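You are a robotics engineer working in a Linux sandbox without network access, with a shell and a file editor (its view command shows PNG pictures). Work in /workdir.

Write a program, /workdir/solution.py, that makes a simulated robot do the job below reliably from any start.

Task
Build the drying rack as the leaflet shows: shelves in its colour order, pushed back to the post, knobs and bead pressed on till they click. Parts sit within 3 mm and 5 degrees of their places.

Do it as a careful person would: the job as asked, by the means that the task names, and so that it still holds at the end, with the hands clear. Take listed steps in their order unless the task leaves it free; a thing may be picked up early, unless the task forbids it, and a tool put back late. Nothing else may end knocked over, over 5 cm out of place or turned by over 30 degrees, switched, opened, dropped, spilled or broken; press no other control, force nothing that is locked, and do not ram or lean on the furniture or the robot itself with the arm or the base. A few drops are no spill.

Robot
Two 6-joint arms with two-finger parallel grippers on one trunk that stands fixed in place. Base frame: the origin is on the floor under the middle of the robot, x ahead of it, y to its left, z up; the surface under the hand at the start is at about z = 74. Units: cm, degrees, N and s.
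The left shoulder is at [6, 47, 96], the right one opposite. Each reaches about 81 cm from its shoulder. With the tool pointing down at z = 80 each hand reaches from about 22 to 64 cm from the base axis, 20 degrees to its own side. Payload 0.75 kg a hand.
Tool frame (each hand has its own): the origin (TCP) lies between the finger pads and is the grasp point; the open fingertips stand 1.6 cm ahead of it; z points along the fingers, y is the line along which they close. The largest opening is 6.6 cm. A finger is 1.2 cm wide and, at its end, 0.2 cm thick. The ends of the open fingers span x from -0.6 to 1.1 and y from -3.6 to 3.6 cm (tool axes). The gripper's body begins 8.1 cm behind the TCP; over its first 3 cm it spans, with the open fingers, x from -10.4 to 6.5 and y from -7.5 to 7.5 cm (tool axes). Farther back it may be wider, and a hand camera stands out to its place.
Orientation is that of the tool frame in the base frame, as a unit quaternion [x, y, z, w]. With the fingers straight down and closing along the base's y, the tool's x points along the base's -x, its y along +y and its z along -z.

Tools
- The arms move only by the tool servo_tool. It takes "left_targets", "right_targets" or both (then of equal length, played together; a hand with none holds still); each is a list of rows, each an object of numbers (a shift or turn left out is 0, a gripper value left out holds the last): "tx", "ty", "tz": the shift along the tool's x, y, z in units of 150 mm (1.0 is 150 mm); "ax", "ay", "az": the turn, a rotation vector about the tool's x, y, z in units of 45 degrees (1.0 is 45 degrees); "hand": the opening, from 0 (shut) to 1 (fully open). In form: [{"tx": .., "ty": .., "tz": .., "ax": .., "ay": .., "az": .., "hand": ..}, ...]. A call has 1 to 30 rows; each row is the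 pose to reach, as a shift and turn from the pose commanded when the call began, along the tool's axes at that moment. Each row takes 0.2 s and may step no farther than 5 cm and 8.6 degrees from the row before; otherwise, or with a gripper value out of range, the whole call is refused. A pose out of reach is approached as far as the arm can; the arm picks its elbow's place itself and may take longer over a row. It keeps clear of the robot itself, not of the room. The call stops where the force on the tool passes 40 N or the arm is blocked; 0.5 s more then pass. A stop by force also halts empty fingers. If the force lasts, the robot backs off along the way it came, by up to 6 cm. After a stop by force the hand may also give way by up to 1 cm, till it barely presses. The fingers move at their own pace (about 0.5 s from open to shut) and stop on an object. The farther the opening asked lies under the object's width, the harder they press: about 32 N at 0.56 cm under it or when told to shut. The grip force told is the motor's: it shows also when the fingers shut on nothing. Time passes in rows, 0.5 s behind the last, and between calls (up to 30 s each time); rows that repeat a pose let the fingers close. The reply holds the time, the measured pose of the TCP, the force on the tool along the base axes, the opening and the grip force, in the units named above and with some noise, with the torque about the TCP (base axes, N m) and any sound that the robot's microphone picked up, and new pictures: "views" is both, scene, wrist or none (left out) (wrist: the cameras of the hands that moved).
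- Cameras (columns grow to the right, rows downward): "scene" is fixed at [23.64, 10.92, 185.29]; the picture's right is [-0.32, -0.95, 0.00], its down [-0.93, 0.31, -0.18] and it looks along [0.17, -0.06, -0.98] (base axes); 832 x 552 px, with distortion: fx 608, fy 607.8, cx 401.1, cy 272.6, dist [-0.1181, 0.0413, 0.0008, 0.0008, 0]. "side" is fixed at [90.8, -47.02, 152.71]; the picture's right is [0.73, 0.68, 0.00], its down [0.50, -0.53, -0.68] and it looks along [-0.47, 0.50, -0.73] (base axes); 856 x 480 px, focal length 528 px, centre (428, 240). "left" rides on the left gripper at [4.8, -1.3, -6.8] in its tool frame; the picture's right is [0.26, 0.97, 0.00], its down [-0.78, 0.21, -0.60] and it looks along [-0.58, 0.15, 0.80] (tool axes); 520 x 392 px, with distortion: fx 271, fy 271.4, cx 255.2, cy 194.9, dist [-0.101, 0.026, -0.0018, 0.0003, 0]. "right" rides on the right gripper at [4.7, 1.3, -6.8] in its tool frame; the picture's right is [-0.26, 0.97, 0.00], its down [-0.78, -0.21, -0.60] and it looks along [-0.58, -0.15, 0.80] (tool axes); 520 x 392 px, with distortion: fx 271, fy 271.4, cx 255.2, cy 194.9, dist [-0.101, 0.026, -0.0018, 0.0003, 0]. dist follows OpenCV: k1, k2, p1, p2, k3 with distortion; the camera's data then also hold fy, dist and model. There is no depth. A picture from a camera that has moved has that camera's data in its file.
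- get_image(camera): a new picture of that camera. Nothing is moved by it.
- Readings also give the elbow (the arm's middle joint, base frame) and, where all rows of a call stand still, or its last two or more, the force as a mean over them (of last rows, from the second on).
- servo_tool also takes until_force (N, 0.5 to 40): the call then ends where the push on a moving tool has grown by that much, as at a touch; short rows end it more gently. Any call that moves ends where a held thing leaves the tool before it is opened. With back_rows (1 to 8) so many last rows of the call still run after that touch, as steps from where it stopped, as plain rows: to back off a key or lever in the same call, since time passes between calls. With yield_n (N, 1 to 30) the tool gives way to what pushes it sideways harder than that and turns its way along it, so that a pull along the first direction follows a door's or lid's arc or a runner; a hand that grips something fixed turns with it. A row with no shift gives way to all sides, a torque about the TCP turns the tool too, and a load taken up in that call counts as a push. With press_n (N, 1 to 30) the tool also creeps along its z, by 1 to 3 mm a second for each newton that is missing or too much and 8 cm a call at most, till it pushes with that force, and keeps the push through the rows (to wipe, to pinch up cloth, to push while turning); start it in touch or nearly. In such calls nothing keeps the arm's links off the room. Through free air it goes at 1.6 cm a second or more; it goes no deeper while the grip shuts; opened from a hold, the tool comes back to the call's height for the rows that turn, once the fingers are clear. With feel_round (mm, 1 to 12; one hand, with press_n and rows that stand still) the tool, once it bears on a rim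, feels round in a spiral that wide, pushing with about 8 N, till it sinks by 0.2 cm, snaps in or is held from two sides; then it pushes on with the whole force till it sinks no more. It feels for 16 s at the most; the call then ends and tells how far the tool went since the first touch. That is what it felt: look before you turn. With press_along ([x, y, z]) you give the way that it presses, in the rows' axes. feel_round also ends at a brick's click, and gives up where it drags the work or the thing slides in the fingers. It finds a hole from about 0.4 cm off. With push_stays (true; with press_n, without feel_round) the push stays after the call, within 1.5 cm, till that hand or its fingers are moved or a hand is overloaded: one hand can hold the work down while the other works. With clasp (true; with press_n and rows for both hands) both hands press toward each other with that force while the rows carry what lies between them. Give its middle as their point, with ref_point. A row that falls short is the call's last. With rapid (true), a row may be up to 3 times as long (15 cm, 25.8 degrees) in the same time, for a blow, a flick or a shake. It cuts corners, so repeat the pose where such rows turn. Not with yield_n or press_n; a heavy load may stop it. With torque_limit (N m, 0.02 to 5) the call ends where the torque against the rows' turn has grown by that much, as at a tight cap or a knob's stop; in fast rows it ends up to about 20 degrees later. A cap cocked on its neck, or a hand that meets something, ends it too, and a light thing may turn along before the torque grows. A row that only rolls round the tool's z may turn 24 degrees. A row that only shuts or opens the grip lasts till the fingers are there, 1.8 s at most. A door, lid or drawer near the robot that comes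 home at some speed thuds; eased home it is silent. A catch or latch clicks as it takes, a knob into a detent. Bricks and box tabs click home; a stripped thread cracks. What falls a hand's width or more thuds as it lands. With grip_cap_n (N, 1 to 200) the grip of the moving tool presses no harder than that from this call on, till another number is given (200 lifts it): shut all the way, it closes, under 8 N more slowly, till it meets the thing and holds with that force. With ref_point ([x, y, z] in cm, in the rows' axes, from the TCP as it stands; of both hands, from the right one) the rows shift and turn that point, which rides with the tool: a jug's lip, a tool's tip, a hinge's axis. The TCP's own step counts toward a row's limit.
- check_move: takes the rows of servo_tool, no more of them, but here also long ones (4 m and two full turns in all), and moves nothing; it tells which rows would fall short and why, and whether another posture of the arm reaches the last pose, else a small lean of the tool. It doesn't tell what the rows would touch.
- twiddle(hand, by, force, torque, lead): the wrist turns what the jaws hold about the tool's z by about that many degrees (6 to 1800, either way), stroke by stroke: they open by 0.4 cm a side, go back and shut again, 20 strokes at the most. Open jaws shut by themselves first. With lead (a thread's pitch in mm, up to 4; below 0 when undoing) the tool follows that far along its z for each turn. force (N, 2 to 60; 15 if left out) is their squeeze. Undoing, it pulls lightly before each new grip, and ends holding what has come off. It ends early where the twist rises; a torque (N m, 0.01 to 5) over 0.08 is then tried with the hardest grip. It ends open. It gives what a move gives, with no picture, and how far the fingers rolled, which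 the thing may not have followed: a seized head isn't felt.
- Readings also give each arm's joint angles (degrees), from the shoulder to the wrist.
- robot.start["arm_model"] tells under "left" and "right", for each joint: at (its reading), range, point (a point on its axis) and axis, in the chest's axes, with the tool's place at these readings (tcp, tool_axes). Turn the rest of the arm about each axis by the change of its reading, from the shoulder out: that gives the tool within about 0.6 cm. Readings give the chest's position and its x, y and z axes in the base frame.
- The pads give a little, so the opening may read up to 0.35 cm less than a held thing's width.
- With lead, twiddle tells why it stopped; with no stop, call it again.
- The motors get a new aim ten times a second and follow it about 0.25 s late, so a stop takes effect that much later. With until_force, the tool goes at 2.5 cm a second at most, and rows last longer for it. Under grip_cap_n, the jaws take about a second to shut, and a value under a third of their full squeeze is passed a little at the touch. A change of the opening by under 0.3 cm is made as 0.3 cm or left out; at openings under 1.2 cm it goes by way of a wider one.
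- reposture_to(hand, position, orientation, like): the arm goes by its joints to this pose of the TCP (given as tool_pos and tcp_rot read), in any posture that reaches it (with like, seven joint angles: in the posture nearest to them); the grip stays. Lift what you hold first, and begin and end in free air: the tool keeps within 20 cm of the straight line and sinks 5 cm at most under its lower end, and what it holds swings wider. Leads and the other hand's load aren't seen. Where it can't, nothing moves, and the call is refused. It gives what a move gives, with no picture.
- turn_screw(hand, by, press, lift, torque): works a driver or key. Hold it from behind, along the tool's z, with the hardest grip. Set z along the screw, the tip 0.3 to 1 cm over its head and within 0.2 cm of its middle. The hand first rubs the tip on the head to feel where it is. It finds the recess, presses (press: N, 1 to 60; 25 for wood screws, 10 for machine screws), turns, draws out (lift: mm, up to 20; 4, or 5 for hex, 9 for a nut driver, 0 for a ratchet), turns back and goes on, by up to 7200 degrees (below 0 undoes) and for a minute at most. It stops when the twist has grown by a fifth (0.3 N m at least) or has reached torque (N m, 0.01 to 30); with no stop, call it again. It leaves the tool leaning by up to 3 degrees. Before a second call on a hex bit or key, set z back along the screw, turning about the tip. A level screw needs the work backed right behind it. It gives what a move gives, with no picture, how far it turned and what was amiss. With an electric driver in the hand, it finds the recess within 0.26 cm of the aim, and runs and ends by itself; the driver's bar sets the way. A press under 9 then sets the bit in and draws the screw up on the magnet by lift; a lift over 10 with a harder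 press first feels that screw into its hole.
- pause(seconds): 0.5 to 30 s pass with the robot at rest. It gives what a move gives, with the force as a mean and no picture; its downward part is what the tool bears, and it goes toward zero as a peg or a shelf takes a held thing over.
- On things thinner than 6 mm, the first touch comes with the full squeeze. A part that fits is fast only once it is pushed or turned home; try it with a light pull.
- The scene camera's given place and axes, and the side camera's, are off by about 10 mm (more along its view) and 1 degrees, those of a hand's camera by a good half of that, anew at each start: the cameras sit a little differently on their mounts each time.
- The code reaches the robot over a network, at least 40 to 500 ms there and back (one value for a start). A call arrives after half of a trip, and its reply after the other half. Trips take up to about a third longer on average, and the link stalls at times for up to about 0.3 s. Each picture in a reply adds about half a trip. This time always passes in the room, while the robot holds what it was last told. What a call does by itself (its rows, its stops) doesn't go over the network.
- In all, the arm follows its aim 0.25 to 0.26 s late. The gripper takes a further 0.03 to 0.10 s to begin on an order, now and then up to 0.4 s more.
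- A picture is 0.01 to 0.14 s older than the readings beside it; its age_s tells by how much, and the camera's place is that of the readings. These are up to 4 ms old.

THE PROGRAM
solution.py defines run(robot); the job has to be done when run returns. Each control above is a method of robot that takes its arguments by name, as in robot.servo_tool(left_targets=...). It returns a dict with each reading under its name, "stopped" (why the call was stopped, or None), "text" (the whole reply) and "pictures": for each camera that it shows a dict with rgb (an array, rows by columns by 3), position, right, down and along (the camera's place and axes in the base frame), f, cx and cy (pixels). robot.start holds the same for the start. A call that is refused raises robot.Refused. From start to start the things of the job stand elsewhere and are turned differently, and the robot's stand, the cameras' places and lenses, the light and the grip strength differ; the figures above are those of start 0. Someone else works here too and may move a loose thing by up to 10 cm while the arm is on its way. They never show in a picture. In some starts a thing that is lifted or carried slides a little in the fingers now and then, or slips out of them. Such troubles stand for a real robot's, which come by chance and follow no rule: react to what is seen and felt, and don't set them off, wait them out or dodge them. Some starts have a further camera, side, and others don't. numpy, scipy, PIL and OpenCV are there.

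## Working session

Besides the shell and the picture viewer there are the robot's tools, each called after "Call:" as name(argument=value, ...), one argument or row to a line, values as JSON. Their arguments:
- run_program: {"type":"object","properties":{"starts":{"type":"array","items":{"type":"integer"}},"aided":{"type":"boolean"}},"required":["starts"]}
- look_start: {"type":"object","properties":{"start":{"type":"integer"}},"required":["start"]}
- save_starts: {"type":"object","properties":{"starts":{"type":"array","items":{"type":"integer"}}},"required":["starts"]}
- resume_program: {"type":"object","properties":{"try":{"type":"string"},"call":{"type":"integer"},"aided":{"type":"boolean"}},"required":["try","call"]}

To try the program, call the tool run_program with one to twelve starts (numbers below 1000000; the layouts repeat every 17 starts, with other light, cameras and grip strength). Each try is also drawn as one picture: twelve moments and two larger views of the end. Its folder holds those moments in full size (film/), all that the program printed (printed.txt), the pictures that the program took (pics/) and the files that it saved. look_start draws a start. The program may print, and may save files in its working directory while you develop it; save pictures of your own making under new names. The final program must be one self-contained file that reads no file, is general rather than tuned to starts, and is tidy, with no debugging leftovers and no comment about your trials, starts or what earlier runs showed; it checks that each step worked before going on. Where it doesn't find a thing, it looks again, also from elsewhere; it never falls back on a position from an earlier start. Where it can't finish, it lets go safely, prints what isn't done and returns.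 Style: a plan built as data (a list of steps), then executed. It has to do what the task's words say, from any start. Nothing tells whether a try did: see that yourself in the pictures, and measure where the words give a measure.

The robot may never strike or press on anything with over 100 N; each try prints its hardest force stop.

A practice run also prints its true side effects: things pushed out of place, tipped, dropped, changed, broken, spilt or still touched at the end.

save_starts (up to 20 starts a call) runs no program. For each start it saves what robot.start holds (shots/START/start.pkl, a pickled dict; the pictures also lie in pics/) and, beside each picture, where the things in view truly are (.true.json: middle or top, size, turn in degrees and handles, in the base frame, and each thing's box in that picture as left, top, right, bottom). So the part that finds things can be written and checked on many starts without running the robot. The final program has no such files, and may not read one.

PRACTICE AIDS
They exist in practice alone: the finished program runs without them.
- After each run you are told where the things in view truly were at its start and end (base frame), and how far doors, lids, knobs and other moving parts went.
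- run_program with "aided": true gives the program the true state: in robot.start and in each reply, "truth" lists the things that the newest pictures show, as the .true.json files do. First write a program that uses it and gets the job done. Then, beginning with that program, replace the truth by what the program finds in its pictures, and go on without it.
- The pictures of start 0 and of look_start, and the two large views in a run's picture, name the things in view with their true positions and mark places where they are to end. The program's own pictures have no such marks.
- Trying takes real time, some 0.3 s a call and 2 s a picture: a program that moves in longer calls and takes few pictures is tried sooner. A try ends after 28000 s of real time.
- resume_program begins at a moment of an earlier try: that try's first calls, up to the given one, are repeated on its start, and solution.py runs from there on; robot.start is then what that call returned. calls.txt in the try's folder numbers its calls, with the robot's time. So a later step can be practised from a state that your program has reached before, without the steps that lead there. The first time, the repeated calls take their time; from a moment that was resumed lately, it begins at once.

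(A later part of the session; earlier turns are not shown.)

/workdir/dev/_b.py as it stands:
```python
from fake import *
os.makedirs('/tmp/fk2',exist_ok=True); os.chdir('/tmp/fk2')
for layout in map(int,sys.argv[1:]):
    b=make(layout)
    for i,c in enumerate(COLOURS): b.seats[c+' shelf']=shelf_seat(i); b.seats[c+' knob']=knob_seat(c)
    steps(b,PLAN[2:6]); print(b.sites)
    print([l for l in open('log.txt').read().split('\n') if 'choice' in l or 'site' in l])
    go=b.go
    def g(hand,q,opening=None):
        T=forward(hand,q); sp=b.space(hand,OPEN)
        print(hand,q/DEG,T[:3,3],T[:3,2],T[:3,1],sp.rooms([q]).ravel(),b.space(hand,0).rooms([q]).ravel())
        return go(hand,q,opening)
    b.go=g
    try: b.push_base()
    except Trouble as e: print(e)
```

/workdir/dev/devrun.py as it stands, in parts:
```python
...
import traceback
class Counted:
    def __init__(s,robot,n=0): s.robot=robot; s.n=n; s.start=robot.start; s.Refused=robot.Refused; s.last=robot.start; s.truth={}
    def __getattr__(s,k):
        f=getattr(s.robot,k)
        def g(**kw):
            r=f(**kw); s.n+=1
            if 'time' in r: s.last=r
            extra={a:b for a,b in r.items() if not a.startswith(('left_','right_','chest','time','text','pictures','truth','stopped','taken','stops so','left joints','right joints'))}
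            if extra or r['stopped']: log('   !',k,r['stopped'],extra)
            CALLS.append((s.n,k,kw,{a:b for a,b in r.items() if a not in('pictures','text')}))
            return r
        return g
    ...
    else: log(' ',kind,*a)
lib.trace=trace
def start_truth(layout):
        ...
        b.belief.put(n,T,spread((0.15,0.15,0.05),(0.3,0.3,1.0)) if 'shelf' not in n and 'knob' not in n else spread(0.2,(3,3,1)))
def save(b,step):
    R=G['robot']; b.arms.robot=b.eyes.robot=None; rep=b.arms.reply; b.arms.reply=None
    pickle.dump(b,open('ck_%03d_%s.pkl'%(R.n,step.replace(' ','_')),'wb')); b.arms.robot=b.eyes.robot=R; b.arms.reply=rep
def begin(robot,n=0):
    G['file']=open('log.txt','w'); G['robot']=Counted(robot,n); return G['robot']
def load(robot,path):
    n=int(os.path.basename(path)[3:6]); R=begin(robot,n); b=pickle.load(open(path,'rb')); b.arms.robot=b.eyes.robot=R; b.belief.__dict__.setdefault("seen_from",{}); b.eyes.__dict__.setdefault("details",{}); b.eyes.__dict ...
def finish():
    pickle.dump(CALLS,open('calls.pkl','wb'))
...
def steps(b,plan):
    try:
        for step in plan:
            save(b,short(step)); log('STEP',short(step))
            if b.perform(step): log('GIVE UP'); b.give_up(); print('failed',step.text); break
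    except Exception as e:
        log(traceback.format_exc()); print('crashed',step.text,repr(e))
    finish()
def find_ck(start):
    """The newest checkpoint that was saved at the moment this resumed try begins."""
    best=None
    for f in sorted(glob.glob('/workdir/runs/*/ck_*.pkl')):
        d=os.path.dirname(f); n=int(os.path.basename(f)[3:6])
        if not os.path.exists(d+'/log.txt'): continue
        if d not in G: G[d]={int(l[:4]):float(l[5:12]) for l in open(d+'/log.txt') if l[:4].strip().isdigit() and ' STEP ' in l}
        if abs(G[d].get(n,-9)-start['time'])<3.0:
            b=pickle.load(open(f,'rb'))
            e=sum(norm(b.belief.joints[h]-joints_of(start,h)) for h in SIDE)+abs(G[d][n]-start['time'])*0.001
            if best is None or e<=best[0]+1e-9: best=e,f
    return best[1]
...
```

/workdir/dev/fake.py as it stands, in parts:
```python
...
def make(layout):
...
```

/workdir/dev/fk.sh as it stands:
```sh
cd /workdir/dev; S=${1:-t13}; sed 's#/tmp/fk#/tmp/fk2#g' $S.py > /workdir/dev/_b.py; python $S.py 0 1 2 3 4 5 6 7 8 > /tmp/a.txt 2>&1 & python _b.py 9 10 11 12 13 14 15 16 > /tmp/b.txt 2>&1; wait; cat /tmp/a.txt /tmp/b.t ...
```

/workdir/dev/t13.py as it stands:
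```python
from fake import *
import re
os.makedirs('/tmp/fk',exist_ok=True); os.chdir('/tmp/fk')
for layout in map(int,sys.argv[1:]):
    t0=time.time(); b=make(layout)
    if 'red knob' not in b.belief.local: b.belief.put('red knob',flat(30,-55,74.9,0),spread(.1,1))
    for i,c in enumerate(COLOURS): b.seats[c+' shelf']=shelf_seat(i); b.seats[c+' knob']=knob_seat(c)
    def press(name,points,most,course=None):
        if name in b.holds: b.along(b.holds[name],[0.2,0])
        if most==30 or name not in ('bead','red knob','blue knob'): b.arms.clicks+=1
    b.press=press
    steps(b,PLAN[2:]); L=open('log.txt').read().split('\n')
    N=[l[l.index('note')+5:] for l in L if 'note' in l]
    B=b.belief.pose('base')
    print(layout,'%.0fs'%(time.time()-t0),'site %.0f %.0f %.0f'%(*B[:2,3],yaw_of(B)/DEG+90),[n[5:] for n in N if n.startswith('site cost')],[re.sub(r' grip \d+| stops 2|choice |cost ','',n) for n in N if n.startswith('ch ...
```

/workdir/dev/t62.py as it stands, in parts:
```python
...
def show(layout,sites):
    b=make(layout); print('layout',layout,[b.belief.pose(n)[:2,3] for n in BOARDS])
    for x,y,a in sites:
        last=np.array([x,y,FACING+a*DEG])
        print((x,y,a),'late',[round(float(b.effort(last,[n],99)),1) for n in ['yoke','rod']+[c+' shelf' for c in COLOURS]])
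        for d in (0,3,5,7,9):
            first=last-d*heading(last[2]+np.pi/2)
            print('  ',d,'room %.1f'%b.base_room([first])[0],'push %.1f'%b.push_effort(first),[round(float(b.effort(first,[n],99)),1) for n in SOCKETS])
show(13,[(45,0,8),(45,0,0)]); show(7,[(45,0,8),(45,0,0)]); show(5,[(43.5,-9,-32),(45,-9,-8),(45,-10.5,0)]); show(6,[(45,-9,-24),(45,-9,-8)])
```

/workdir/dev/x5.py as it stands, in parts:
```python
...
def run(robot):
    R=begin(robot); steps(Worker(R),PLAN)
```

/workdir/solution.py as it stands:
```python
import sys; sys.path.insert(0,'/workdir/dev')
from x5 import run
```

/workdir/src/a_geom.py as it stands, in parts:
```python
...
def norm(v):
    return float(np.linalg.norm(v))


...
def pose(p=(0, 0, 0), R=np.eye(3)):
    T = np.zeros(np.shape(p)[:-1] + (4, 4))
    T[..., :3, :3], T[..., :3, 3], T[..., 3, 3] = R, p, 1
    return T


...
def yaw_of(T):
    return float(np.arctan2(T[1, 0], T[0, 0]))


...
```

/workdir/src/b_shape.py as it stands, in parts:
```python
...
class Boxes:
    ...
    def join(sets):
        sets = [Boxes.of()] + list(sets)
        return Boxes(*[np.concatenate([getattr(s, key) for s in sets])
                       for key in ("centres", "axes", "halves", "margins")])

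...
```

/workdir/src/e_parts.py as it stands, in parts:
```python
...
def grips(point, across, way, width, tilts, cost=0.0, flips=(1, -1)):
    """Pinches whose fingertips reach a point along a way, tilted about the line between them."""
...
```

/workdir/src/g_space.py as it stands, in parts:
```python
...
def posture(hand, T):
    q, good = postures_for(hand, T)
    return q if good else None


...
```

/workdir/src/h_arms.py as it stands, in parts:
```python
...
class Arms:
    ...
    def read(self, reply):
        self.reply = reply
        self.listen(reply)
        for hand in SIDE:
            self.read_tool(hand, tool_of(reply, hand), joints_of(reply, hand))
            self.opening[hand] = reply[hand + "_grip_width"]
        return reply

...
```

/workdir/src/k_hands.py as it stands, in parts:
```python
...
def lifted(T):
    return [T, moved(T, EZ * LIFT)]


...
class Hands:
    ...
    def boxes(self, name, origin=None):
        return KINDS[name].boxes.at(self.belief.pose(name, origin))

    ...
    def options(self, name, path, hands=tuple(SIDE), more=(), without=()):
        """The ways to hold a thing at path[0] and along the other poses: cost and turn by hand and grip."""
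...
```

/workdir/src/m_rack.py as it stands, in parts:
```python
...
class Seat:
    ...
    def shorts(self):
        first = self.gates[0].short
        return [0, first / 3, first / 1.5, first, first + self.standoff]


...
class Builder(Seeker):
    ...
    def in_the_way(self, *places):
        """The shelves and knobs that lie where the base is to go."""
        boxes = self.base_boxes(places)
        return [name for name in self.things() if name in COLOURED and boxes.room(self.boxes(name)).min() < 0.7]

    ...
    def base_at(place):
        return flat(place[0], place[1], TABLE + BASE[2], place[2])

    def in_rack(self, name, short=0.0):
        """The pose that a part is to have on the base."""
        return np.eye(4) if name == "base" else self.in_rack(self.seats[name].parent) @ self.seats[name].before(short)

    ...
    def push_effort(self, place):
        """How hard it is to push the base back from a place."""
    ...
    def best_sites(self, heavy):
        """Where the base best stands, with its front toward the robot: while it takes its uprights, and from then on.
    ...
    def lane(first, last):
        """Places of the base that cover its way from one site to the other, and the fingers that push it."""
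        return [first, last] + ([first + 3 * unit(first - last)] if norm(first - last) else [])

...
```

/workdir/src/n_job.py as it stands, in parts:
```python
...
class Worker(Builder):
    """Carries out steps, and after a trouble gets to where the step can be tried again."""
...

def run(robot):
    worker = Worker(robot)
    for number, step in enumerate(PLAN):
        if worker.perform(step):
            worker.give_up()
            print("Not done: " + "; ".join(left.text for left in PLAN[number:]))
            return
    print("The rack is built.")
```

```bash
cd /workdir/dev; cat > t64.py <<'E'
from fake import *
os.makedirs('/tmp/fk',exist_ok=True); os.chdir('/tmp/fk')
for layout in map(int,sys.argv[1:]):
    b=make(layout); t0=time.time(); first,last=b.best_sites(set()); base=b.base_at(first)
    out=[]
    for name in SOCKETS:
        done=['base']+list(b.seats)[:list(b.seats).index(name)]
        rack=[KINDS[o].boxes.at(base@b.in_rack(o)) for o in done]
        path=[base@b.in_rack(name,d) for d in b.seats[name].shorts()[::2]]
        P=b.options(name,path,more=rack,without=done+COLOURED); T=b.options(name,lifted(b.belief.pose(name)),more=rack,without=done+COLOURED)
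        c,k=min((T[k][0]+P[k][0],k) for k in T if k in P)
        tool=path[0]@P[k][1]@KINDS[name].grips[k[1]].tool; q=posture(k[0],tool)
        out.append('%s %s take %.1f put %.1f elbow %.0f tilt %.0f'%(name[:5],k[0][0],T[k][0],P[k][0],q[2]/DEG,math.degrees(math.acos(-tool[2,2]))))
    print(layout,'%.0fs'%(time.time()-t0),'boards',[np.r_[b.belief.pose(n)[:2,3],yaw_of(b.belief.pose(n))/DEG+90].round() for n in BOARDS],'first',first[:2].round(1),round(first[2]/DEG+90),'near %.0f'%norm(first-last),'push %.1f'%b.push_effort(first),b.in_the_way(*b.lane(first,last)),out[2],flush=True)
E
bash fk.sh t64 | sed 's/array//g'
```

```text
0 36s boards [([44., 31.,  0.]), ([ 43., -26.,  -3.])] first [41.   2.4] 8 near 4 push 0.9 [] post l take 0.1 put 0.4 elbow 54 tilt 16
1 48s boards [([39., 31.,  0.]), ([ 39., -27.,   0.])] first [41.   4.5] 0 near 4 push 0.6 [] post l take 0.1 put 0.3 elbow 55 tilt 16
2 24s boards [([44., 36.,  0.]), ([ 44., -22.,   0.])] first [41.   3.9] 8 near 4 push 0.9 [] post l take 0.1 put 0.2 elbow 59 tilt 16
3 31s boards [([44., 41.,  0.]), ([ 44., -17.,   0.])] first [45.  9.] 8 near 0 push 0.5 [red] post l take 0.1 put 0.2 elbow 59 tilt 16
4 26s boards [([39., 36.,  0.]), ([ 39., -22.,   0.])] first [41.   4.5] 0 near 4 push 0.6 [] post l take 0.1 put 0.3 elbow 55 tilt 16
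5 81s boards [([44., 20.,  2.]), ([ 44., -37.,   0.])] first [ 39.5 -10.5] 0 near 7 push 1.0 [] post r take 1.2 put 1.1 elbow 53 tilt 48
6 66s boards [([44., 21.,  0.]), ([ 44., -37.,   0.])] first [39.5 -4.5] 0 near 7 push 1.0 [blue] post l take 0.1 put 4.2 elbow 45 tilt 24
7 44s boards [([45., 27.,  2.]), ([ 44., -32.,   0.])] first [39.5  1.5] 0 near 7 push 1.0 [blue] post l take 0.1 put 0.8 elbow 50 tilt 16
8 31s boards [([39., 36.,  0.]), ([ 39., -22.,   0.])] first [41.   4.5] 0 near 4 push 0.6 [] post l take 0.1 put 0.3 elbow 55 tilt 16
9 72s boards [([39., 26.,  0.]), ([ 39., -32.,   0.])] first [39.6 -1. ] 8 near 7 push 1.2 [] post l take 0.1 put 1.6 elbow 46 tilt 16
10 48s boards [([44., 26.,  0.]), ([ 44., -32.,   0.])] first [39.6 -1. ] 8 near 7 push 1.2 [] post l take 0.1 put 1.6 elbow 46 tilt 16
11 26s boards [([39., 36.,  0.]), ([ 39., -22.,   0.])] first [41.   4.5] 0 near 4 push 0.6 [] post l take 0.1 put 0.3 elbow 55 tilt 16
12 50s boards [([45., 26.,  2.]), ([ 43., -32.,   0.])] first [39.6 -1. ] 8 near 7 push 1.2 [] post l take 0.1 put 1.6 elbow 46 tilt 16
13 65s boards [([44., 26.,  0.]), ([ 44., -32.,   0.])] first [39.6 -1. ] 8 near 7 push 1.2 [] post l take 0.1 put 1.6 elbow 46 tilt 16
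14 81s boards [([39., 21.,  0.]), ([ 39., -37.,   0.])] first [46.5 -7.5] -24 near 0 push 0.5 [] post r take 0.9 put 0.7 elbow 53 tilt 40
15 60s boards [([39., 26.,  0.]), ([ 39., -32.,   0.])] first [39.6 -1. ] 8 near 7 push 1.2 [] post l take 0.1 put 1.6 elbow 46 tilt 16
16 65s boards [([44., 26.,  0.]), ([ 44., -32.,   1.])] first [41.  -1.5] 0 near 4 push 0.6 [] post l take 0.1 put 2.9 elbow 52 tilt 24
```

```bash
cd /workdir/dev; cat lib.py build.py summ.py lg.sh; cat ../src/_head.py; cat ../src/i_eyes.py
```

```text
import glob,os
_here='/workdir/src'
for _f in ['_head.py']+sorted(os.path.basename(f) for f in glob.glob(_here+'/[a-y]_*.py')):
    exec(compile(open(_here+'/'+_f).read(),_here+'/'+_f,'exec'),globals())
import pickle,json,sys,time
np.set_printoptions(precision=2,suppress=True,linewidth=200)
"""Join the sources into one file, without the tracing."""
import glob,re,ast,sys
parts=[open('/workdir/src/_head.py').read()]+[open(f).read() for f in sorted(glob.glob('/workdir/src/[a-y]_*.py'))]
s='\n\n\n'.join(p.strip('\n') for p in parts)+'\n'
s=s.replace('\n\n\ndef trace(*what):\n    pass','')
s=''.join(l for l in s.splitlines(True) if not re.match(r'\s*trace\(',l))
assert 'trace' not in s, [l for l in s.split('\n') if 'trace' in l]
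ast.parse(s); open(sys.argv[1] if len(sys.argv)>1 else '/workdir/solution.py','w').write(s); print(len(s.split('\n')),'lines')
import sys,re
for d in sys.argv[1:]:
    out=[]; cur=None
    for l in open(d+'/log.txt'):
        if ' STEP ' in l:
            cur=dict(name=l.split('STEP ')[1].strip(),n=int(l[:4]),t=float(l[5:12]),peck=0,wig=0,poke=0,grip=0,notes=[],N=None,end=0); out.append(cur)
        if cur is None: continue
        try: cur['end']=float(l[5:12])
        except ValueError: pass
        cur['peck']+='note peck' in l; cur['wig']+='wiggled' in l; cur['poke']+='miss poke' in l; cur['grip']+='note grip' in l
        if '  press ' in l: cur['N']=l.split('press ')[1].split()[0]
        if 'heard' in l: cur['notes'].append(re.findall("heard': '([^']*)",l)[0])
        if 'stopped in' in l: cur['notes'].append('STOP')
        if 'TROUBLE' in l: cur['notes'].append('T:'+l.split('TROUBLE ')[1].strip()[:50])
    sh=lambda n:n.replace(' panel','P').replace(' shelf','S').replace(' knob','K').replace('left','L').replace('right','R')
    print(d.split('/')[-1],'; '.join('%s@%d %ds'%(sh(c['name']),c['n'],c['end']-c['t'])+''.join(' %s%d'%(k[:2] if k!='wig' else 'w',c[k]) for k in('grip','peck','wig','poke') if c[k]>(k in('grip','peck')))+(' N'+c['N'] if c['N'] else '')+(' '+','.join(c['notes']) if c['notes'] else '') for c in out))
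# usage: lg.sh run step-regex next-regex [grep -v pattern]
awk "/STEP $2/{f=1;next} /STEP /{f=0} f" /workdir/runs/$1/log.txt | grep -v "${3:- see }" | sed "s/ sd \[.*//; s/  */ /g; s/\[ /[/g; s/ \]/]/g; s/'//g; s/[()]//g; s/, / /g" | cut -c1-${W:-150}
import itertools
import math
from dataclasses import dataclass

import cv2
import numpy as np
from scipy.sparse.csgraph import dijkstra
from scipy.spatial import ConvexHull
from scipy.spatial.transform import Rotation
# ------------------------------------------------------------------- seeing

SURE, FAINT = 0.5, 0.38
SHIFTED = spread((0.7, 0.7, 0.15), (2, 2, 7))
SLIPPED = spread((0.9, 0.05, 1.1), (1.5, 8, 1.5))


class Eyes:
    """Fits the things' shapes to pictures and tells the belief."""

    def __init__(self, robot, belief, arms):
        self.robot, self.belief, self.arms = robot, belief, arms
        self.to_tool, self.details = {}, {}
        self.slack = {"base": spread((0.7, 0.7, 0.01), (0.05, 0.05, 7)),
                      **{board: spread((0.5, 0.5, 0.03), (0.1, 0.1, 2)) for board in BOARDS}}
        for camera, picture in robot.start["pictures"].items():
            if camera in SIDE:
                self.to_tool[camera] = inv(camera_pose(picture)) @ tool_of(robot.start, camera)
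                mount = find_mount(camera, [(View(picture), arms.opening[camera])])[0]
                belief.put(camera + " camera", mount, spread((0.03, 0.03, 0.06), 0.25), camera)
            else:
                T = camera_pose(picture)
                axes = twice(T[:3, :3])
                belief.put(camera + " camera", T, axes @ spread((1.0, 1.0, 1.8), 1.0) @ axes.T)

    def picture(self, camera):
        reply = self.robot.get_image(camera=camera)
        picture = reply["pictures"][camera]
        self.arms.listen(reply)
        if camera in SIDE:
            self.arms.read_tool(camera, camera_pose(picture) @ self.to_tool[camera], self.belief.joints[camera])
        return View(picture)

    def screens(self, camera, members):
        """What may stand between a camera and some things."""
        belief, found = self.belief, []
        back = inv(belief.pose(camera + " camera"))
        for hand in SIDE:
            if hand == camera:
                found += finger_screens(belief.local[hand + " camera"], self.arms.opening[hand])
            else:
                found.append((arm_boxes(hand, self.arms.posture(hand), self.arms.opening[hand]), back, 0.1))
        return found + [(kind.shape, back @ belief.pose(other), -0.04) for other, kind in KINDS.items()
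                        if other in belief.local and other not in (*members, *BOARDS)]

    def members(self, name):
        """The thing and all that is joined to it, with their poses on it."""
        return {other: np.eye(4) if other == name else self.belief.pose(other, name)
                for other in KINDS if self.belief.rides(other, name)}

    def model(self, camera, name):
        """The edges of a thing with all that is joined to it, or of a detail, and what may hide them from a camera."""
        members, *within = self.details.get(name) or [self.members(name)]
        return Group([(KINDS[other].shape, T) for other, T in members.items()], *within), self.screens(camera, members)

    def mind(self, detail, name, members, middle, reach, cm):
        """Make a frame of the edges within reach of a point of a thing; they may lie so many cm off their place."""
        self.details[detail] = members, middle, reach
        self.belief.put(detail, np.eye(4), spread(cm, 0.001), name)

    def in_fingers(self, name, cov):
        """The covariance of a held thing's pose that comes of its moving about the fingertips."""
        arm = lever(self.belief.local[name][:3, 3] - FINGERTIP)
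        return arm @ cov @ arm.T

    def verdicts(self, camera, *names):
        """Take a picture, and tell for each thing what is seen of it."""
        view = self.picture(camera)
        return {name: self.see(camera, view, name) for name in names}

    def look(self, camera, *names):
        """Take a picture, and tell which of the things it shows where they are thought to be, or near there."""
        return {name for name, seen in self.verdicts(camera, *names).items() if seen}

    def see(self, camera, view, name):
        """True if the thing is found, False if it is missing, None if too little of it can be seen."""
        belief, eye = self.belief, camera + " camera"
        prior, doubt = belief.pose(name, eye), belief.doubt(name, eye)
        axes = twice(belief.pose(belief.parent[name], eye)[:3, :3])
        held = belief.parent[name] in SIDE
        slack = self.in_fingers(name, SLIPPED) if held else self.slack.get(name, SHIFTED)
        (shape, screens), within = self.model(camera, name), name in self.details
        cov = doubt + spread(0.06, 0.2 if within else 0.5)
        match = fit_shape(view, shape, prior, cov, screens)
        if match is None:
            return None
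        across = belief.holder(name) not in (None, camera)
        bold = not within and len(match.points) > 35 and not (across and is_small(name))
        if bold and match.support < SURE + (0 if across else 0.25 if held else 0.12):
            wide = doubt + axes @ slack @ axes.T
            other = fit_shape(view, shape, prior, wide, screens)
            if other is not None and other.support > match.support + (0.2 if across else 0.08) and len(other.points) > 30:
                match, cov = other, wide
        noise, back = self.noise(view, match), twice(match.pose[:3, :3].T)
        seen = belief.likeness(name, eye, back @ noise @ back.T)
        damp = np.linalg.inv(np.eye(6) + match.information @ noise * 0.16)
        information, doubt = damp @ match.information, belief.doubt(seen, eye)
        pull = damp @ ((match.information + np.linalg.inv(cov)) @ offset(prior, match.pose)
                       - match.information @ offset(prior, belief.pose(seen, eye)))
        surprise = pull @ np.linalg.lstsq(information + information @ doubt @ information, pull, rcond=1e-9)[0]
        trace("see", camera, name, view, match, prior, surprise)
        if match.support < (FAINT if surprise < 25 else SURE + 0.15 * across if bold else np.inf):
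            return None if surprise < 8 and match.support > 0.75 * FAINT else False
        if surprise > 25:
            belief.loosen(name, slack)
        belief.learn(eye, seen, information, pull)
        return True

    @staticmethod
    def noise(view, match):
        """How far off a match may be because a picture shows edges a little beside the shape's."""
        middle = match.points.mean(0)
        far, sight = norm(middle), unit(middle)
        aside = match.points - np.outer(match.points @ sight, sight)
        _, sizes, ways = np.linalg.svd(aside / np.sqrt(len(aside)), full_matrices=False)
        size = match.points.std(0).sum() * 0.8
        wide, thin = (0.012 + 0.25 * far / view.focal[0]) / np.clip([size, 1.8 * sizes[1]], 0.2, size)
        axes = lever(match.pose[:3, 3] - middle) @ twice(frame((0, 0, 0), sight, ways[0])[:3, :3])
        across = 0.008 + 0.0006 * far
        return axes @ spread((across, across, far * (thin + 0.001)), 0.08 + 0.6 * np.array([thin, thin, wide]) / DEG) @ axes.T


def trace(*what):
    pass
```

```bash
cd /workdir/dev; python t13.py 6 > /tmp/a.txt & sed 's#/tmp/fk#/tmp/fk2#g' t13.py > _b.py; python _b.py 10; wait; cat /tmp/a.txt; grep -A12 "STEP push" /tmp/fk/log.txt
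```

```text
10 68s site 46 0 8 ['cost 14.3 nearer 7 []'] ['green shelf right 0.1 stops 3', 'green knob right 3.1 stops 3', 'green knob left 3.0', 'yellow shelf left 2.1'] [] []
6 81s site 47 -4 0 ["cost 16.4 nearer 7 ['blue shelf']"] ['post left 4.3'] [] []
 105  144.5 STEP push
 113  162.8   miss poke [-0. -0. -0.]
 116  166.3 STEP yoke
 116  166.3   note choice yoke right cost 0.4 grip 5 stops 2
 121  175.9   miss take [0. 0. 0.]
 122  176.8   note grip yoke 5.20 for 5.20, force 0
 129  191.6   nose  7.90 [ 0. -0. -0.] [-0.  0. -0.] [0, 0, 0] lean 0.00 sd [0.6  0.6  0.22]
 129  191.6   note peck yoke 4.9 [0. 0.] mouth [0. 0. 0.]
 132  195.0   nose  5.89 [-0.  0. -0.] [-0.01 -0.01 -0.  ] [0, 0, 0] lean 0.00 sd [0.59 0.59 0.22]
 133  197.7   nose  4.30 [ 0.  0. -0.] [-0. -0. -0.] [0, 0, 0] lean 0.00 sd [0.59 0.58 0.22]
 135  198.5   nose  4.30 [ 0.  0. -0.] [-0. -0. -0.] [0, 0, 0] lean 0.00 sd [0.59 0.58 0.22]
 136  200.5   nose  3.20 [ 0.  0. -0.] [-0. -0. -0.] [0, 0, 0] lean 0.00 sd [0.58 0.58 0.22]
 138  201.3   nose  3.20 [ 0.  0. -0.] [-0. -0. -0.] [0, 0, 0] lean 0.00 sd [0.59 0.58 0.22]
```

```bash
cd /workdir/dev; cat > mk.py <<'E'
"""Join the sources and the logging harness into one file."""
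import glob,re,ast,sys
parts=[open('/workdir/src/_head.py').read()]+[open(f).read() for f in sorted(glob.glob('/workdir/src/[a-y]_*.py'))]
s="import sys,types,os,pickle,traceback\n__name__='lib'; lib=sys.modules['lib']=types.ModuleType('lib')\n"+'\n\n\n'.join(p.strip('\n') for p in parts)+'\n'
d=open('/workdir/dev/devrun.py').read()
cut=lambda a,b:d[d.index(a):d.index(b)]
s+='\nnp.set_printoptions(precision=2,suppress=True,linewidth=200)\nlib.__dict__.update(globals())\n'+cut('class Counted','lib.trace=trace')+cut('def save(','def load(')+cut('def finish','def find_ck')
s+='def run(robot):\n    steps(Worker(begin(robot)),PLAN%s)\n'%(sys.argv[1] if len(sys.argv)>1 else '')
ast.parse(s); open('/workdir/solution.py','w').write(s); print(len(s.split('\n')),'lines')
E
python mk.py; mkdir -p /tmp/t && cd /tmp/t && python - <<'E'
import pickle
g={'__name__':'solution'}; exec(compile(open('/workdir/solution.py').read(),'solution.py','exec'),g)
class R:
    class Refused(Exception): pass
    start=pickle.load(open('/workdir/shots/3/start.pkl','rb'))
g['run'](R())
E
ls /tmp/t; tail -3 /tmp/t/log.txt; cd /workdir; cp -r src src_bak_040
```

```text
3256 lines
crashed look over the table AttributeError("'R' object has no attribute 'servo_tool'")
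calls.pkl
ck_000_survey.pkl
log.txt
    f=getattr(s.robot,k)
AttributeError: 'R' object has no attribute 'servo_tool'
```

Call:
run_program(
  starts=[74,75,80,67],
)

```text
start 74: the program ran to its end; ended at 1239 s after 888 calls; force stops 0; side effects: none; picture: runs/040_start74/film.png
truly, at the start (base frame, cm): rack base middle [49.5, -9.5, 75.0], turned 179.0 degrees; side panel middle [54.0, 33.1, 85.4], turned -90.0 degrees; side panel middle [54.0, -49.1, 85.4], turned 90.0 degrees; stop post middle [50.5, 9.5, 82.1], turned -90.0 degrees; yoke middle [56.8, -35.0, 76.0], turned -90.0 degrees; handle rod middle [57.1, 17.9, 76.1], turned 0.0 degrees; slatted shelf middle [34.4, 12.6, 75.5], turned -171.0 degrees; slatted shelf middle [39.9, -53.1, 75.5], turned 176.0 degrees; slatted shelf middle [37.0, 34.0, 75.5], turned -166.0 degrees; slatted shelf middle [37.2, -29.7, 75.5], turned -90.0 degrees; end bead middle [50.2, -25.5, 75.7], turned -180.0 degrees; shelf knob middle [53.1, 21.9, 75.5], turned -84.0 degrees; shelf knob middle [34.6, -17.9, 74.9], turned 59.0 degrees; shelf knob middle [61.6, 18.5, 75.2], turned -117.0 degrees; shelf knob middle [48.4, -37.0, 75.5], turned 33.0 degrees; yellow t-shirt middle [59.0, 52.0, 77.2], its own corners (two of the hem, then the upper outer ends) [[59.5, 44.1, 74.1], [58.7, 51.3, 74.1], [68.9, 56.9, 74.1], [51.4, 46.6, 74.1]], the middle of its top edge [61.3, 60.4, 74.5], 20% lying open
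truly, at the end (base frame, cm): rack base middle [45.6, -4.6, 75.0], turned -92.0 degrees; side panel middle [44.9, 1.2, 85.1], turned -92.0 degrees; side panel middle [44.6, -10.3, 85.1], turned 88.0 degrees; stop post middle [51.4, -4.7, 81.7], turned -106.0 degrees; yoke middle [44.8, -4.5, 91.4], turned 88.0 degrees; handle rod middle [44.8, -4.4, 94.1], turned -1.0 degrees; slatted shelf middle [42.7, -4.6, 78.1], turned -91.0 degrees; slatted shelf middle [42.7, -4.5, 81.6], turned -91.0 degrees; slatted shelf middle [42.6, -4.5, 85.1], turned -92.0 degrees; slatted shelf middle [42.4, -4.5, 88.6], turned -90.0 degrees; end bead middle [44.6, -12.6, 94.1], turned -2.0 degrees; shelf knob middle [36.1, -4.4, 79.0], turned -79.0 degrees; shelf knob middle [36.2, -4.4, 82.5], turned -62.0 degrees; shelf knob middle [36.0, -4.3, 86.0], turned -108.0 degrees; shelf knob middle [35.9, -4.5, 89.5], turned 150.0 degrees
fit the post: the post has turned in the fingers

start 75: the program ran to its end; ended at 1166 s after 743 calls; force stops 0; side effects: none; picture: runs/040_start75/film.png
truly, at the start (base frame, cm): rack base middle [54.6, -2.6, 75.0], turned -92.0 degrees; side panel middle [54.6, 39.6, 85.4], turned -88.0 degrees; side panel middle [54.0, -44.1, 85.4], turned 90.0 degrees; stop post middle [52.0, 15.9, 82.1], turned -88.0 degrees; yoke middle [56.8, -30.0, 76.0], turned -90.0 degrees; handle rod middle [58.2, 24.5, 76.1], turned 2.0 degrees; slatted shelf middle [35.2, 14.3, 75.5], turned -3.0 degrees; slatted shelf middle [38.8, -42.9, 75.5], turned -157.0 degrees; slatted shelf middle [38.6, 34.7, 75.5], turned 148.0 degrees; slatted shelf middle [37.2, -24.7, 75.5], turned -90.0 degrees; end bead middle [50.2, -20.5, 75.7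], turned -180.0 degrees; shelf knob middle [52.6, 27.7, 75.5], turned -98.0 degrees; shelf knob middle [50.3, -15.9, 75.2], turned -6.0 degrees; shelf knob middle [58.6, 36.2, 75.5], turned -66.0 degrees; shelf knob middle [50.0, -36.0, 75.5], turned 90.0 degrees; rack board middle [44.0, -32.0, 75.1], turned -90.0 degrees
truly, at the end (base frame, cm): rack base middle [46.3, 0.5, 75.0], turned -92.0 degrees; side panel middle [45.7, 6.3, 85.1], turned -92.0 degrees; side panel middle [45.3, -5.2, 85.1], turned 88.0 degrees; stop post middle [52.0, 0.3, 81.7], turned -148.0 degrees; yoke middle [45.5, 0.6, 91.4], turned -92.0 degrees; handle rod middle [45.5, 0.8, 94.1], turned 178.0 degrees; slatted shelf middle [43.3, 0.7, 78.1], turned -93.0 degrees; slatted shelf middle [43.3, 0.7, 81.6], turned -92.0 degrees; slatted shelf middle [38.6, 34.7, 75.5], turned 148.0 degrees; slatted shelf middle [37.2, -24.7, 75.5], turned -90.0 degrees; end bead middle [45.2, -7.4, 94.1], turned 178.0 degrees; shelf knob middle [50.3, -15.9, 75.2], turned -7.0 degrees; shelf knob middle [58.6, 36.2, 75.5], turned -66.0 degrees; shelf knob middle [50.0, -36.0, 75.5], turned 90.0 degrees
press knob 2 on: the green knob cannot be found
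press knob 2 on: the green knob cannot be found
press knob 2 on: the green knob cannot be found
press knob 2 on: the green knob cannot be found
press knob 2 on: the green knob cannot be found
press knob 2 on: the green knob cannot be found
press knob 2 on: the green knob cannot be found
press knob 2 on: the green knob cannot be found
press knob 2 on: the green knob cannot be found
press knob 2 on: the green knob cannot be found
failed press knob 2 on

start 80: the program ran to its end; ended at 1237 s after 875 calls; force stops 0; side effects: none; picture: runs/040_start80/film.png
truly, at the start (base frame, cm): rack base middle [55.7, -1.0, 75.0], turned -92.0 degrees; side panel middle [54.3, 38.0, 85.4], turned -88.0 degrees; side panel middle [53.2, -44.5, 85.4], turned 90.0 degrees; stop post middle [51.4, 14.3, 82.1], turned -88.0 degrees; yoke middle [56.0, -30.4, 76.0], turned -90.0 degrees; handle rod middle [57.7, 22.9, 76.1], turned 2.0 degrees; slatted shelf middle [38.0, 18.2, 75.5], turned -88.0 degrees; slatted shelf middle [36.4, -39.8, 75.5], turned -90.0 degrees; slatted shelf middle [38.5, 36.3, 75.5], turned -148.0 degrees; slatted shelf middle [34.9, -20.5, 75.5], turned 1.0 degrees; end bead middle [49.3, -20.9, 75.7], turned -180.0 degrees; shelf knob middle [59.1, 11.1, 75.5], turned -125.0 degrees; shelf knob middle [43.8, -21.2, 75.5], turned -125.0 degrees; shelf knob middle [75.3, 36.0, 74.9], turned -13.0 degrees; shelf knob middle [49.4, -39.6, 75.5], turned 121.0 degrees; yellow t-shirt middle [59.1, 57.0, 77.2], its own corners (two of the hem, then the upper outer ends) [[59.5, 49.1, 74.1], [58.7, 56.3, 74.1], [68.9, 61.9, 74.1], [51.4, 51.5, 74.1]], the middle of its top edge [61.3, 65.4, 74.5], 20% lying open
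truly, at the end (base frame, cm): rack base middle [46.4, -0.6, 75.0], turned -94.0 degrees; side panel middle [46.0, 5.1, 85.1], turned -94.0 degrees; side panel middle [45.2, -6.2, 85.1], turned 86.0 degrees; stop post middle [52.1, -0.9, 81.7], turned -127.0 degrees; yoke middle [45.6, -0.5, 91.5], turned -94.0 degrees; handle rod middle [45.6, -0.4, 94.1], turned -4.0 degrees; slatted shelf middle [43.3, -0.4, 78.1], turned -93.0 degrees; slatted shelf middle [43.5, -0.3, 81.6], turned -94.0 degrees; slatted shelf middle [43.6, -0.4, 85.1], turned -93.0 degrees; slatted shelf middle [43.5, -0.3, 88.6], turned -94.0 degrees; end bead middle [45.1, -8.6, 94.1], turned 176.0 degrees; shelf knob middle [36.8, -0.1, 79.0], turned -78.0 degrees; shelf knob middle [37.0, 0.1, 82.5], turned 84.0 degrees; shelf knob middle [37.1, 0.0, 86.0], turned 1.0 degrees; shelf knob middle [37.0, 0.1, 89.5], turned -88.0 degrees
fit the rod: out of the left arm's reach

start 67: the program ran to its end; ended at 1135 s after 849 calls; force stops 0; side effects: none; picture: runs/040_start67/film.png
truly, at the start (base frame, cm): rack base middle [44.8, -3.0, 75.0], turned -174.0 degrees; side panel middle [54.0, 38.1, 85.4], turned -90.0 degrees; side panel middle [54.2, -43.7, 85.4], turned 91.0 degrees; stop post middle [50.5, 14.5, 82.1], turned -90.0 degrees; yoke middle [56.8, -29.5, 76.0], turned -89.0 degrees; handle rod middle [57.1, 22.9, 76.1], turned 0.0 degrees; slatted shelf middle [37.8, 17.5, 75.5], turned 57.0 degrees; slatted shelf middle [38.1, -43.8, 75.5], turned -159.0 degrees; slatted shelf middle [38.3, 35.4, 75.5], turned -93.0 degrees; slatted shelf middle [37.1, -24.5, 75.5], turned -89.0 degrees; end bead middle [50.0, -20.1, 75.7], turned -179.0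 degrees; shelf knob middle [63.2, 13.3, 74.9], turned 30.0 degrees; shelf knob middle [58.5, -18.5, 75.5], turned 19.0 degrees; shelf knob middle [63.3, 33.7, 74.9], turned -82.0 degrees; shelf knob middle [50.1, -38.3, 75.5], turned 144.0 degrees; rack board middle [44.0, 26.0, 75.1], turned -90.0 degrees
truly, at the end (base frame, cm): rack base middle [45.3, -2.1, 75.0], turned -91.0 degrees; side panel middle [44.6, 3.7, 85.1], turned -91.0 degrees; side panel middle [44.4, -7.8, 85.1], turned 90.0 degrees; stop post middle [50.9, -2.2, 81.7], turned -129.0 degrees; yoke middle [44.5, -2.1, 91.4], turned -91.0 degrees; handle rod middle [44.5, -1.9, 94.1], turned -1.0 degrees; slatted shelf middle [42.2, -2.1, 78.2], turned -90.0 degrees; slatted shelf middle [41.9, -2.1, 81.7], turned -89.0 degrees; slatted shelf middle [41.8, -2.0, 85.2], turned -90.0 degrees; slatted shelf middle [41.8, -2.0, 88.7], turned -90.0 degrees; end bead middle [44.4, -10.1, 94.1], turned -1.0 degrees; shelf knob middle [35.7, -2.1, 79.0], turned 83.0 degrees; shelf knob middle [35.4, -2.2, 82.5], turned -35.0 degrees; shelf knob middle [35.3, -2.0, 86.0], turned -140.0 degrees; shelf knob middle [35.3, -2.0, 89.5], turned 56.0 degrees
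set the base straight: the base is not where it was
```

```bash
cd /workdir; python dev/summ.py runs/040_*; W=140 bash dev/lg.sh 040_start75 "green knob" XXX | head -40; grep "spot scene .* knob" runs/040_start75/log.txt | head -5
```

```text
040_start67 survey@0 20s; leaflet@9 0s; base@10 82s gr2 T:the base is not where it was; LP@50 54s pe2 w2; RP@91 53s pe2 w2; post@127 74s pe3 w3; push@178 18s po1; yoke@189 34s; rod@217 139s pe4 w7 po1; bead@352 68s po2 N6 snap; blueS@404 52s; blueK@448 78s po1 N12 snap; greenS@504 46s; greenK@547 73s w1 po1 N8 snap; yellowS@595 47s; yellowK@637 77s w1 po1 N8 snap; redS@692 44s; redK@729 81s w1 po1 N6 snap; check@785 77s gr2 po2; end@847 0s
040_start74 survey@0 22s; leaflet@9 0s; base@10 100s gr3; LP@59 39s; RP@92 45s w1; post@125 200s gr2 pe7 w7 T:the post has turned in the fingers; push@266 22s po1; yoke@277 45s; rod@310 74s pe2 po1; bead@381 78s w1 po2 N12 snap; blueS@437 52s; blueK@479 107s pe2 w2 po2 N12 snap; greenS@554 50s; greenK@598 50s N8 snap; yellowS@633 51s; yellowK@670 79s po1 N16 snap; redS@725 44s; redK@762 78s po1 N14 snap; check@819 86s po4; end@886 0s
040_start75 survey@0 21s; leaflet@9 0s; base@10 87s gr3; LP@56 38s; RP@86 39s; post@117 53s pe2 w2; push@154 19s po1; yoke@165 36s; rod@193 64s pe2 po1; bead@254 73s w1 po2 N8 snap; blueS@304 76s gr2; blueK@359 50s N8 snap; greenS@395 45s; greenK@431 548s T:the green knob cannot be found,T:the green knob cannot be found,T:the green knob cannot be found,T:the green knob cannot be found,T:the green knob cannot be found,T:the green knob cannot be found,T:the green knob cannot be found,T:the green knob cannot be found,T:the green knob cannot be found,T:the green knob cannot be found
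040_start80 survey@0 22s; leaflet@9 0s; base@10 92s gr3; LP@61 44s w1; RP@93 53s w2; post@126 58s pe2 w2; push@164 21s po1; yoke@175 42s; rod@208 195s gr2 pe5 w7 po1 T:out of the left arm's reach; bead@378 72s po2 N12 snap; blueS@427 46s; blueK@463 89s w1 po1 N14 snap; greenS@525 77s gr2; greenK@584 63s N14 snap; yellowS@624 51s; yellowK@661 67s pe2 w2 N6 snap; redS@709 56s; redK@751 108s w1 po2 N18 snap; check@823 64s gr2 po1; end@873 0s
 433 613.6 see right right board sup 0.86 n 139 far 19 sur 0 [0.01 0.03 -0.01 -0.13 0.06 -0.08]
 436 621.5 spot scene green knob [-0.02 -0.1 -0.15] [50. -15.6 74.9] 
 439 625.0 spot side green knob [0.7 -0.06 -0.21] [48.4 -17. 75.5] 
 441 630.9 see right right board sup 0.85 n 142 far 20 sur 0 [-0.02 0.03 -0.01 -0.16 0.05 -0.04]
 444 638.1 spot scene green knob [-0.03 -0.1 -0.15] [50. -15.6 74.9] 
 446 640.0 spot side green knob [0.19 -0.07 -0.22] [48.4 -17. 75.5] 
 448 645.9 see right right board sup 0.87 n 143 far 20 sur 0 [-0.02 0.04 -0.01 -0.19 0.04 -0.07]
 450 648.7 spot right green knob [0.0 0.0 0.0] [50.2 -28.6 75.5] 
 452 652.3 spot left green knob [0.01] [39.8 17.6 75.5] 
 454 654.5 spot right green knob [0.0 0.0 0.0] [50.6 -28.6 75.5] 
 456 658.4 spot left green knob [0.03 -1.06] [57.2 33. 75.5] 
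 458 660.9 spot right green knob [0.0 0.0 0.0] [59. -29.6 75.5] 
 460 665.3 spot left green knob [0.01 0.0 0.0] [56.8 33.4 75.5] 
 462 669.0 spot right green knob [0.0 -0.41 -0.5] [72.2 -32. 74.9] 
 464 672.8 spot left green knob [0.02 0.0 0.0] [57.2 33.6 75.5] 
 466 676.5 spot right green knob [0.0 0.0 0.0] [50.6 -41.4 75.5] 
 466 676.5 TROUBLE the green knob cannot be found
 470 680.9 see right right board sup 0.84 n 132 far 17 sur 0 [-0.05 0.02 0.04 -0.12 0.04 -0.04]
 473 689.9 spot scene green knob [-0.01 -0.1 -0.14] [50. -15.8 74.9] 
 476 693.0 spot side green knob [-0.06 -0.21 -0.27] [70.6 -59. 74.9] 
 477 693.0 spot scene green knob [-0.02 -0.1 -0.13] [50. -15.6 74.9] 
 478 693.0 spot side green knob [-0.06 -0.21 -0.27] [70.6 -59. 74.9] 
 480 697.4 spot right green knob [0.0 0.0 0.0] [50.6 -28.6 75.5] 
 482 701.0 spot left green knob [0.01] [39.8 17.6 75.5] 
 484 705.0 spot right green knob [0.0 0.0 0.0] [26. -66. 74.9] 
 486 708.9 spot left green knob [0.03 -0.2] [57.2 33. 75.5] 
 488 712.1 spot right green knob [0.0 0.0 0.0] [50. -9.2 74.9] 
 490 716.5 spot left green knob [0.01 0.0 0.0] [56.8 33.4 75.5] 
 492 720.5 spot right green knob [0.0 0.0 -0.41] [72.8 -32.6 74.9] 
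 494 724.3 spot left green knob [0.02 0.0 0.0] [57.2 33.6 75.5] 
 496 728.0 spot right green knob [0.0 0.0 0.0] [50.6 -41.2 75.5] 
 496 728.0 TROUBLE the green knob cannot be found
 500 732.3 see right right board sup 0.86 n 130 far 17 sur 0 [-0.03 0.01 0.04 -0.15 0.09 -0.02]
 503 741.3 spot scene green knob [-0.05 -0.09 -0.14] [50. -15.6 74.9] 
 506 744.5 spot side green knob [-0.07 -0.21 -0.26] [70.6 -59. 74.9] 
 507 744.5 spot scene green knob [-0.03 -0.1 -0.13] [50. -15.6 74.9] 
 508 744.5 spot side green knob [-0.08 -0.2 -0.26] [70.6 -59. 74.9] 
 510 748.7 spot right green knob [0.0 0.0 0.0] [76.2 39. 74.9] 
 512 752.3 spot left green knob [0.01] [39.8 17.6 75.5] 
 514 756.3 spot right green knob [0.0 0.0 0.0] [52.2 -44.4 75.5] 
   3    5.9   spot scene blue knob [0.95, -0.31] [51.2 29.8 75.5] 
   3    5.9   spot scene green knob [0.81, -0.09, -0.13] [ 49.4 -14.2  74.9] 
   3    5.9   spot scene yellow knob [0.92, 0.08, -0.43] [57.2 38.4 75.5] 
   3    5.9   spot scene red knob [0.96, -0.06, -0.11] [ 49.2 -34.   75.5] 
 436  621.5   spot scene green knob [-0.02, -0.1, -0.15] [ 50.  -15.6  74.9] 
```

```bash
cd /workdir; ls runs/040_start75/pics | grep -E "^4(3|4)" | head -20; cat src/j_find.py
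```

```text
432_left.json
432_left.png
433_right.json
433_right.png
434_left.json
434_left.png
435_right.json
435_right.png
437_right.json
437_right.png
443_right.json
443_right.png
447_right.json
447_right.png
449_right.json
449_right.png
# ------------------------------------------------------------------ finding

CELL = 0.2
SQUARES = np.dstack(np.meshgrid(np.arange(22, 92, CELL), np.arange(-76, 76, CELL), indexing="ij"))
FACING = -90 * DEG
ICONS = [(-7.8, 17.0, 0), (5.7, 17.0, 0), (19.2, 17.0, 0), (-7.8, 8.4, 0)]


def tint(rgb):
    """A colour apart from its brightness: its red and its blue against its green."""
    level = np.log(rgb + 12.0)
    return level[..., [0, 2]] - level[..., [1]]


def alike(rgb, name):
    """How near colours are to a thing's, from 0 to 1. Paint keeps its hue in any light, but not its depth."""
    wanted = next(np.array(TINTS[word]) for word in name.split() if word in TINTS)
    (a, b), depth = unit(wanted), norm(wanted)
    along, across = np.moveaxis(tint(rgb) @ np.float32([[a, -b], [b, a]]), -1, 0)
    if depth > 0.55:
        near = np.clip(4 * (along / depth - 0.35), 0, 1) * np.exp(-0.5 * (across / (0.04 + 0.11 * np.abs(along))) ** 2)
    else:
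        near = np.exp(-0.5 * (((along - depth) / (0.08 + 0.2 * depth)) ** 2 + (across / (0.08 + 0.1 * depth)) ** 2))
    return near.astype(np.float32)


def is_small(name):
    return KINDS[name].shape.radius < 2


def plan_of(view, camera, height):
    """A picture redrawn as a plan of the table at some height; it is black where the picture ends."""
    P = apply(inv(camera), np.dstack([SQUARES, np.full(SQUARES.shape[:2], height)]))
    return View({"rgb": sample(view.rgb, view.project(P)) * view.shows(P)[..., None], "f": 1, "cx": 0, "cy": 0})


def from_above(shape, rest):
    """The level edges of a lying shape as seen from above, their tangents, and points spread over its top."""
    eye = apply(inv(rest), EZ * 500)
    points, tangents = shape.outline(eye)
    seen = np.flatnonzero(~shape.hides(eye, points, -0.025) & (np.abs(tangents @ rest[2, :3]) < 0.5))
    seen = seen[::len(seen) // 110 + 1]
    corners = apply(rest, shape.corners)
    inner = np.random.default_rng(0).uniform(corners.min(0), corners.max(0), (400, 3)) * [1, 1, 0] - EZ
    inner = inner[shape.hides(eye, apply(inv(rest), inner), -0.1)][:40]
    return apply(rest, points[seen]), tangents[seen] @ rest[:3, :3].T, inner


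def peaks(scores, count, apart):
    """The places in a map of the highest scores that lie so many cells apart."""
    scores = scores.copy()
    for _ in range(count):
        i, j = np.unravel_index(scores.argmax(), scores.shape)
        yield i, j
        scores[max(i - apart, 0):i + apart + 1, max(j - apart, 0):j + apart + 1] = -np.inf


def sweep_outline(view, camera, name, rest, yaws, count):
    """Slide a lying thing's outline and colour over the table: the best scores, with its poses over the floor."""
    shape, pad = KINDS[name].shape, 130
    points, tangents, inner = from_above(shape, rest)
    middle = np.r_[apply(rest, shape.centre)[:2], np.median(points[:, 2])]
    height = TABLE + middle[2] + (0 if name in BOARDS else BOARD / 2)
    plan = plan_of(view, camera, height)
    maps = np.concatenate([plan.edge_map(2) / len(points), [alike(plan.image, name) * plan.rgb.any(2) / len(inner)]])
    maps = np.pad(maps, ((0, 0), (pad, pad), (pad, pad)))
    maps = {(i, j): maps[:, i::2, j::2].copy() for i in (0, 1) for j in (0, 1)}
    rows, columns = SQUARES[::2, ::2].shape[:2]
    best, turned = np.zeros((2, rows, columns), np.float32)
    for yaw in np.arange(*yaws, 0.5 / shape.radius):
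        R = about(2, yaw)
        bins = np.round((np.pi - yaw - np.arctan2(tangents[:, 1], tangents[:, 0])) / np.pi * View.BINS).astype(int) % View.BINS
        cells = np.round((np.r_[points, inner] - middle) @ R[:2].T / CELL).astype(int) + pad
        sums = np.zeros((2, rows, columns), np.float32)
        for k, (i, j) in zip([*bins, *[View.BINS] * len(inner)], cells):
            sums[k // View.BINS] += maps[i % 2, j % 2][k, i // 2:i // 2 + rows, j // 2:j // 2 + columns]
        total = sums[0] * np.sqrt(sums[1])
        turned[total > best] = yaw
        best = np.maximum(best, total)
    return [(best[i, j], flat(*SQUARES[2 * i, 2 * j], 0, turned[i, j]) @ moved(rest, -middle * [1, 1, 0]))
            for i, j in peaks(best, count, int(shape.radius))]


def sweep_colour(view, camera, name, count):
    """Search the table for a lone spot of a thing's colour: the best scores, with its poses over the floor."""
    near = alike(plan_of(view, camera, TABLE + 1.3).image, name)
    x, y = np.mgrid[-14:15, -14:15] * CELL
    far, bearing = np.hypot(x, y), np.arctan2(y, x)
    sectors = [(far > 2.0) & (far < 2.7) & (np.cos(bearing - a * DEG) > 0.87) for a in range(0, 360, 45)]
    core, *around = [cv2.filter2D(near, -1, mask / mask.sum()) for mask in [far < 0.95, *sectors]]
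    scores = cv2.GaussianBlur(core - 0.6 * np.max(around, 0) - np.mean(around, 0), (0, 0), 1.0)
    return [(scores[i, j], shift(*SQUARES[i, j]) @ KINDS[name].rests[0]) for i, j in peaks(scores, count, 9)]


def sweep_leaflet(view, camera):
    """The pose at which the leaflet's rim is brightest against what lies round it."""
    sheet = KINDS["leaflet"].shape
    points, tangents = sheet.points[::20], sheet.tangents[::20]
    outward = np.cross(LEANING[:3, 2], tangents)
    white = np.log(cv2.GaussianBlur(cv2.dilate(view.image.min(2), np.ones((3, 3))), (0, 0), 1.5) + 12)
    grid = np.array([(x, y, TABLE) for x in np.arange(54, 84, 1.2) for y in np.arange(-36, 36, 1.2)])
    best = (-np.inf, None)
    for yaw in FACING + np.arange(-39, 40, 3) * DEG:
        rims = [apply(inv(camera), grid[:, None] + (points + outward * side) @ about(2, yaw).T) for side in (-1.0, 1.5)]
        inside, outside = [sample(white, view.project(P)) for P in rims]
        seen = view.shows(rims[1])
        scores = (np.clip(inside - outside, -0.35, 0.35) * seen).sum(1) / np.sqrt(seen.sum(1) + 10)
        if scores.max() > best[0]:
            best = scores.max(), flat(*grid[scores.argmax()], yaw)
    return best[1]


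def colour_order(view, leaflet):
    """The colours of the knobs in the leaflet's steps, whose pose in the camera's frame is given; None if unclear."""
    patch = np.array([(x, y, 0) for x in np.linspace(-1, 1, 9) for y in np.linspace(-1, 1, 9)])
    P = apply(leaflet @ LEANING, np.array(ICONS)[:, None] + patch)
    if not view.shows(P).all():
        return None
    rgb = sample(view.image, view.project(P))
    scores = {colour: np.sort(alike(rgb, colour))[:, -12:].mean(1) for colour in COLOURS}
    ranked = sorted((sum(scores[c][k] for k, c in enumerate(order)), order) for order in itertools.permutations(COLOURS))
    trace("note", "order %s %.2f" % (ranked[-1][1], ranked[-1][0] - ranked[-2][0]))
    return ranked[-1][1] if ranked[-1][0] > ranked[-2][0] + 0.3 else None


def clutter_in(view, camera):
    """The middles of the squares of the table, 4 cm wide, that something with a colour and a pattern of its own covers."""
    plan = plan_of(view, camera, TABLE + 4)
    seen, tints = plan.rgb.any(2), tint(plan.image)
    bare = np.median(tints[seen & (alike(plan.image, "table") > 0.3)], axis=0)
    other = cv2.blur(((np.linalg.norm(tints - bare, axis=2) > 0.11) & seen).astype(np.float32), (20, 20))
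    pattern = cv2.blur(plan.edge_map(1).max(0), (30, 30))
    rows, columns = np.nonzero(((other > 0.5) & (pattern > 0.2))[10::20, 10::20])
    return np.c_[SQUARES[10::20, 10::20][rows, columns], np.full(len(rows), TABLE + 4)]


def overlap(view, name, T):
    """How well a small part's outline covers the patch of its colour, from 0 to 1; T is its pose in the camera's frame."""
    corners = view.project(apply(T, KINDS[name].shape.corners))
    hull = ConvexHull(corners).equations
    grid = corners.mean(0) + np.dstack(np.mgrid[-20:21, -20:21]) * np.ptp(corners, axis=0).max() / 24
    inside = (grid @ hull[:, :2].T + hull[:, 2]).max(-1) < 0
    near = np.minimum(2 * alike(sample(view.image, grid), name), 1)
    return (near * inside).sum() / np.maximum(near, inside).sum()


def hole_shows(view, name, T):
    """Whether the end of a round part that faces the camera has a hole."""
    out = circle(1.0)[0]
    face = EZ * KINDS[name].shape.corners[:, 2].max() * np.sign(inv(T)[2, 3])
    core, ring = [sample(view.image, view.project(apply(T, face + out * r))[None])[0].sum(1) for r in (0.2, 0.68)]
    trace("hole", view, name, T, np.percentile(core, 30) / np.median(ring))
    return np.percentile(core, 30) < 0.7 * np.median(ring)
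```

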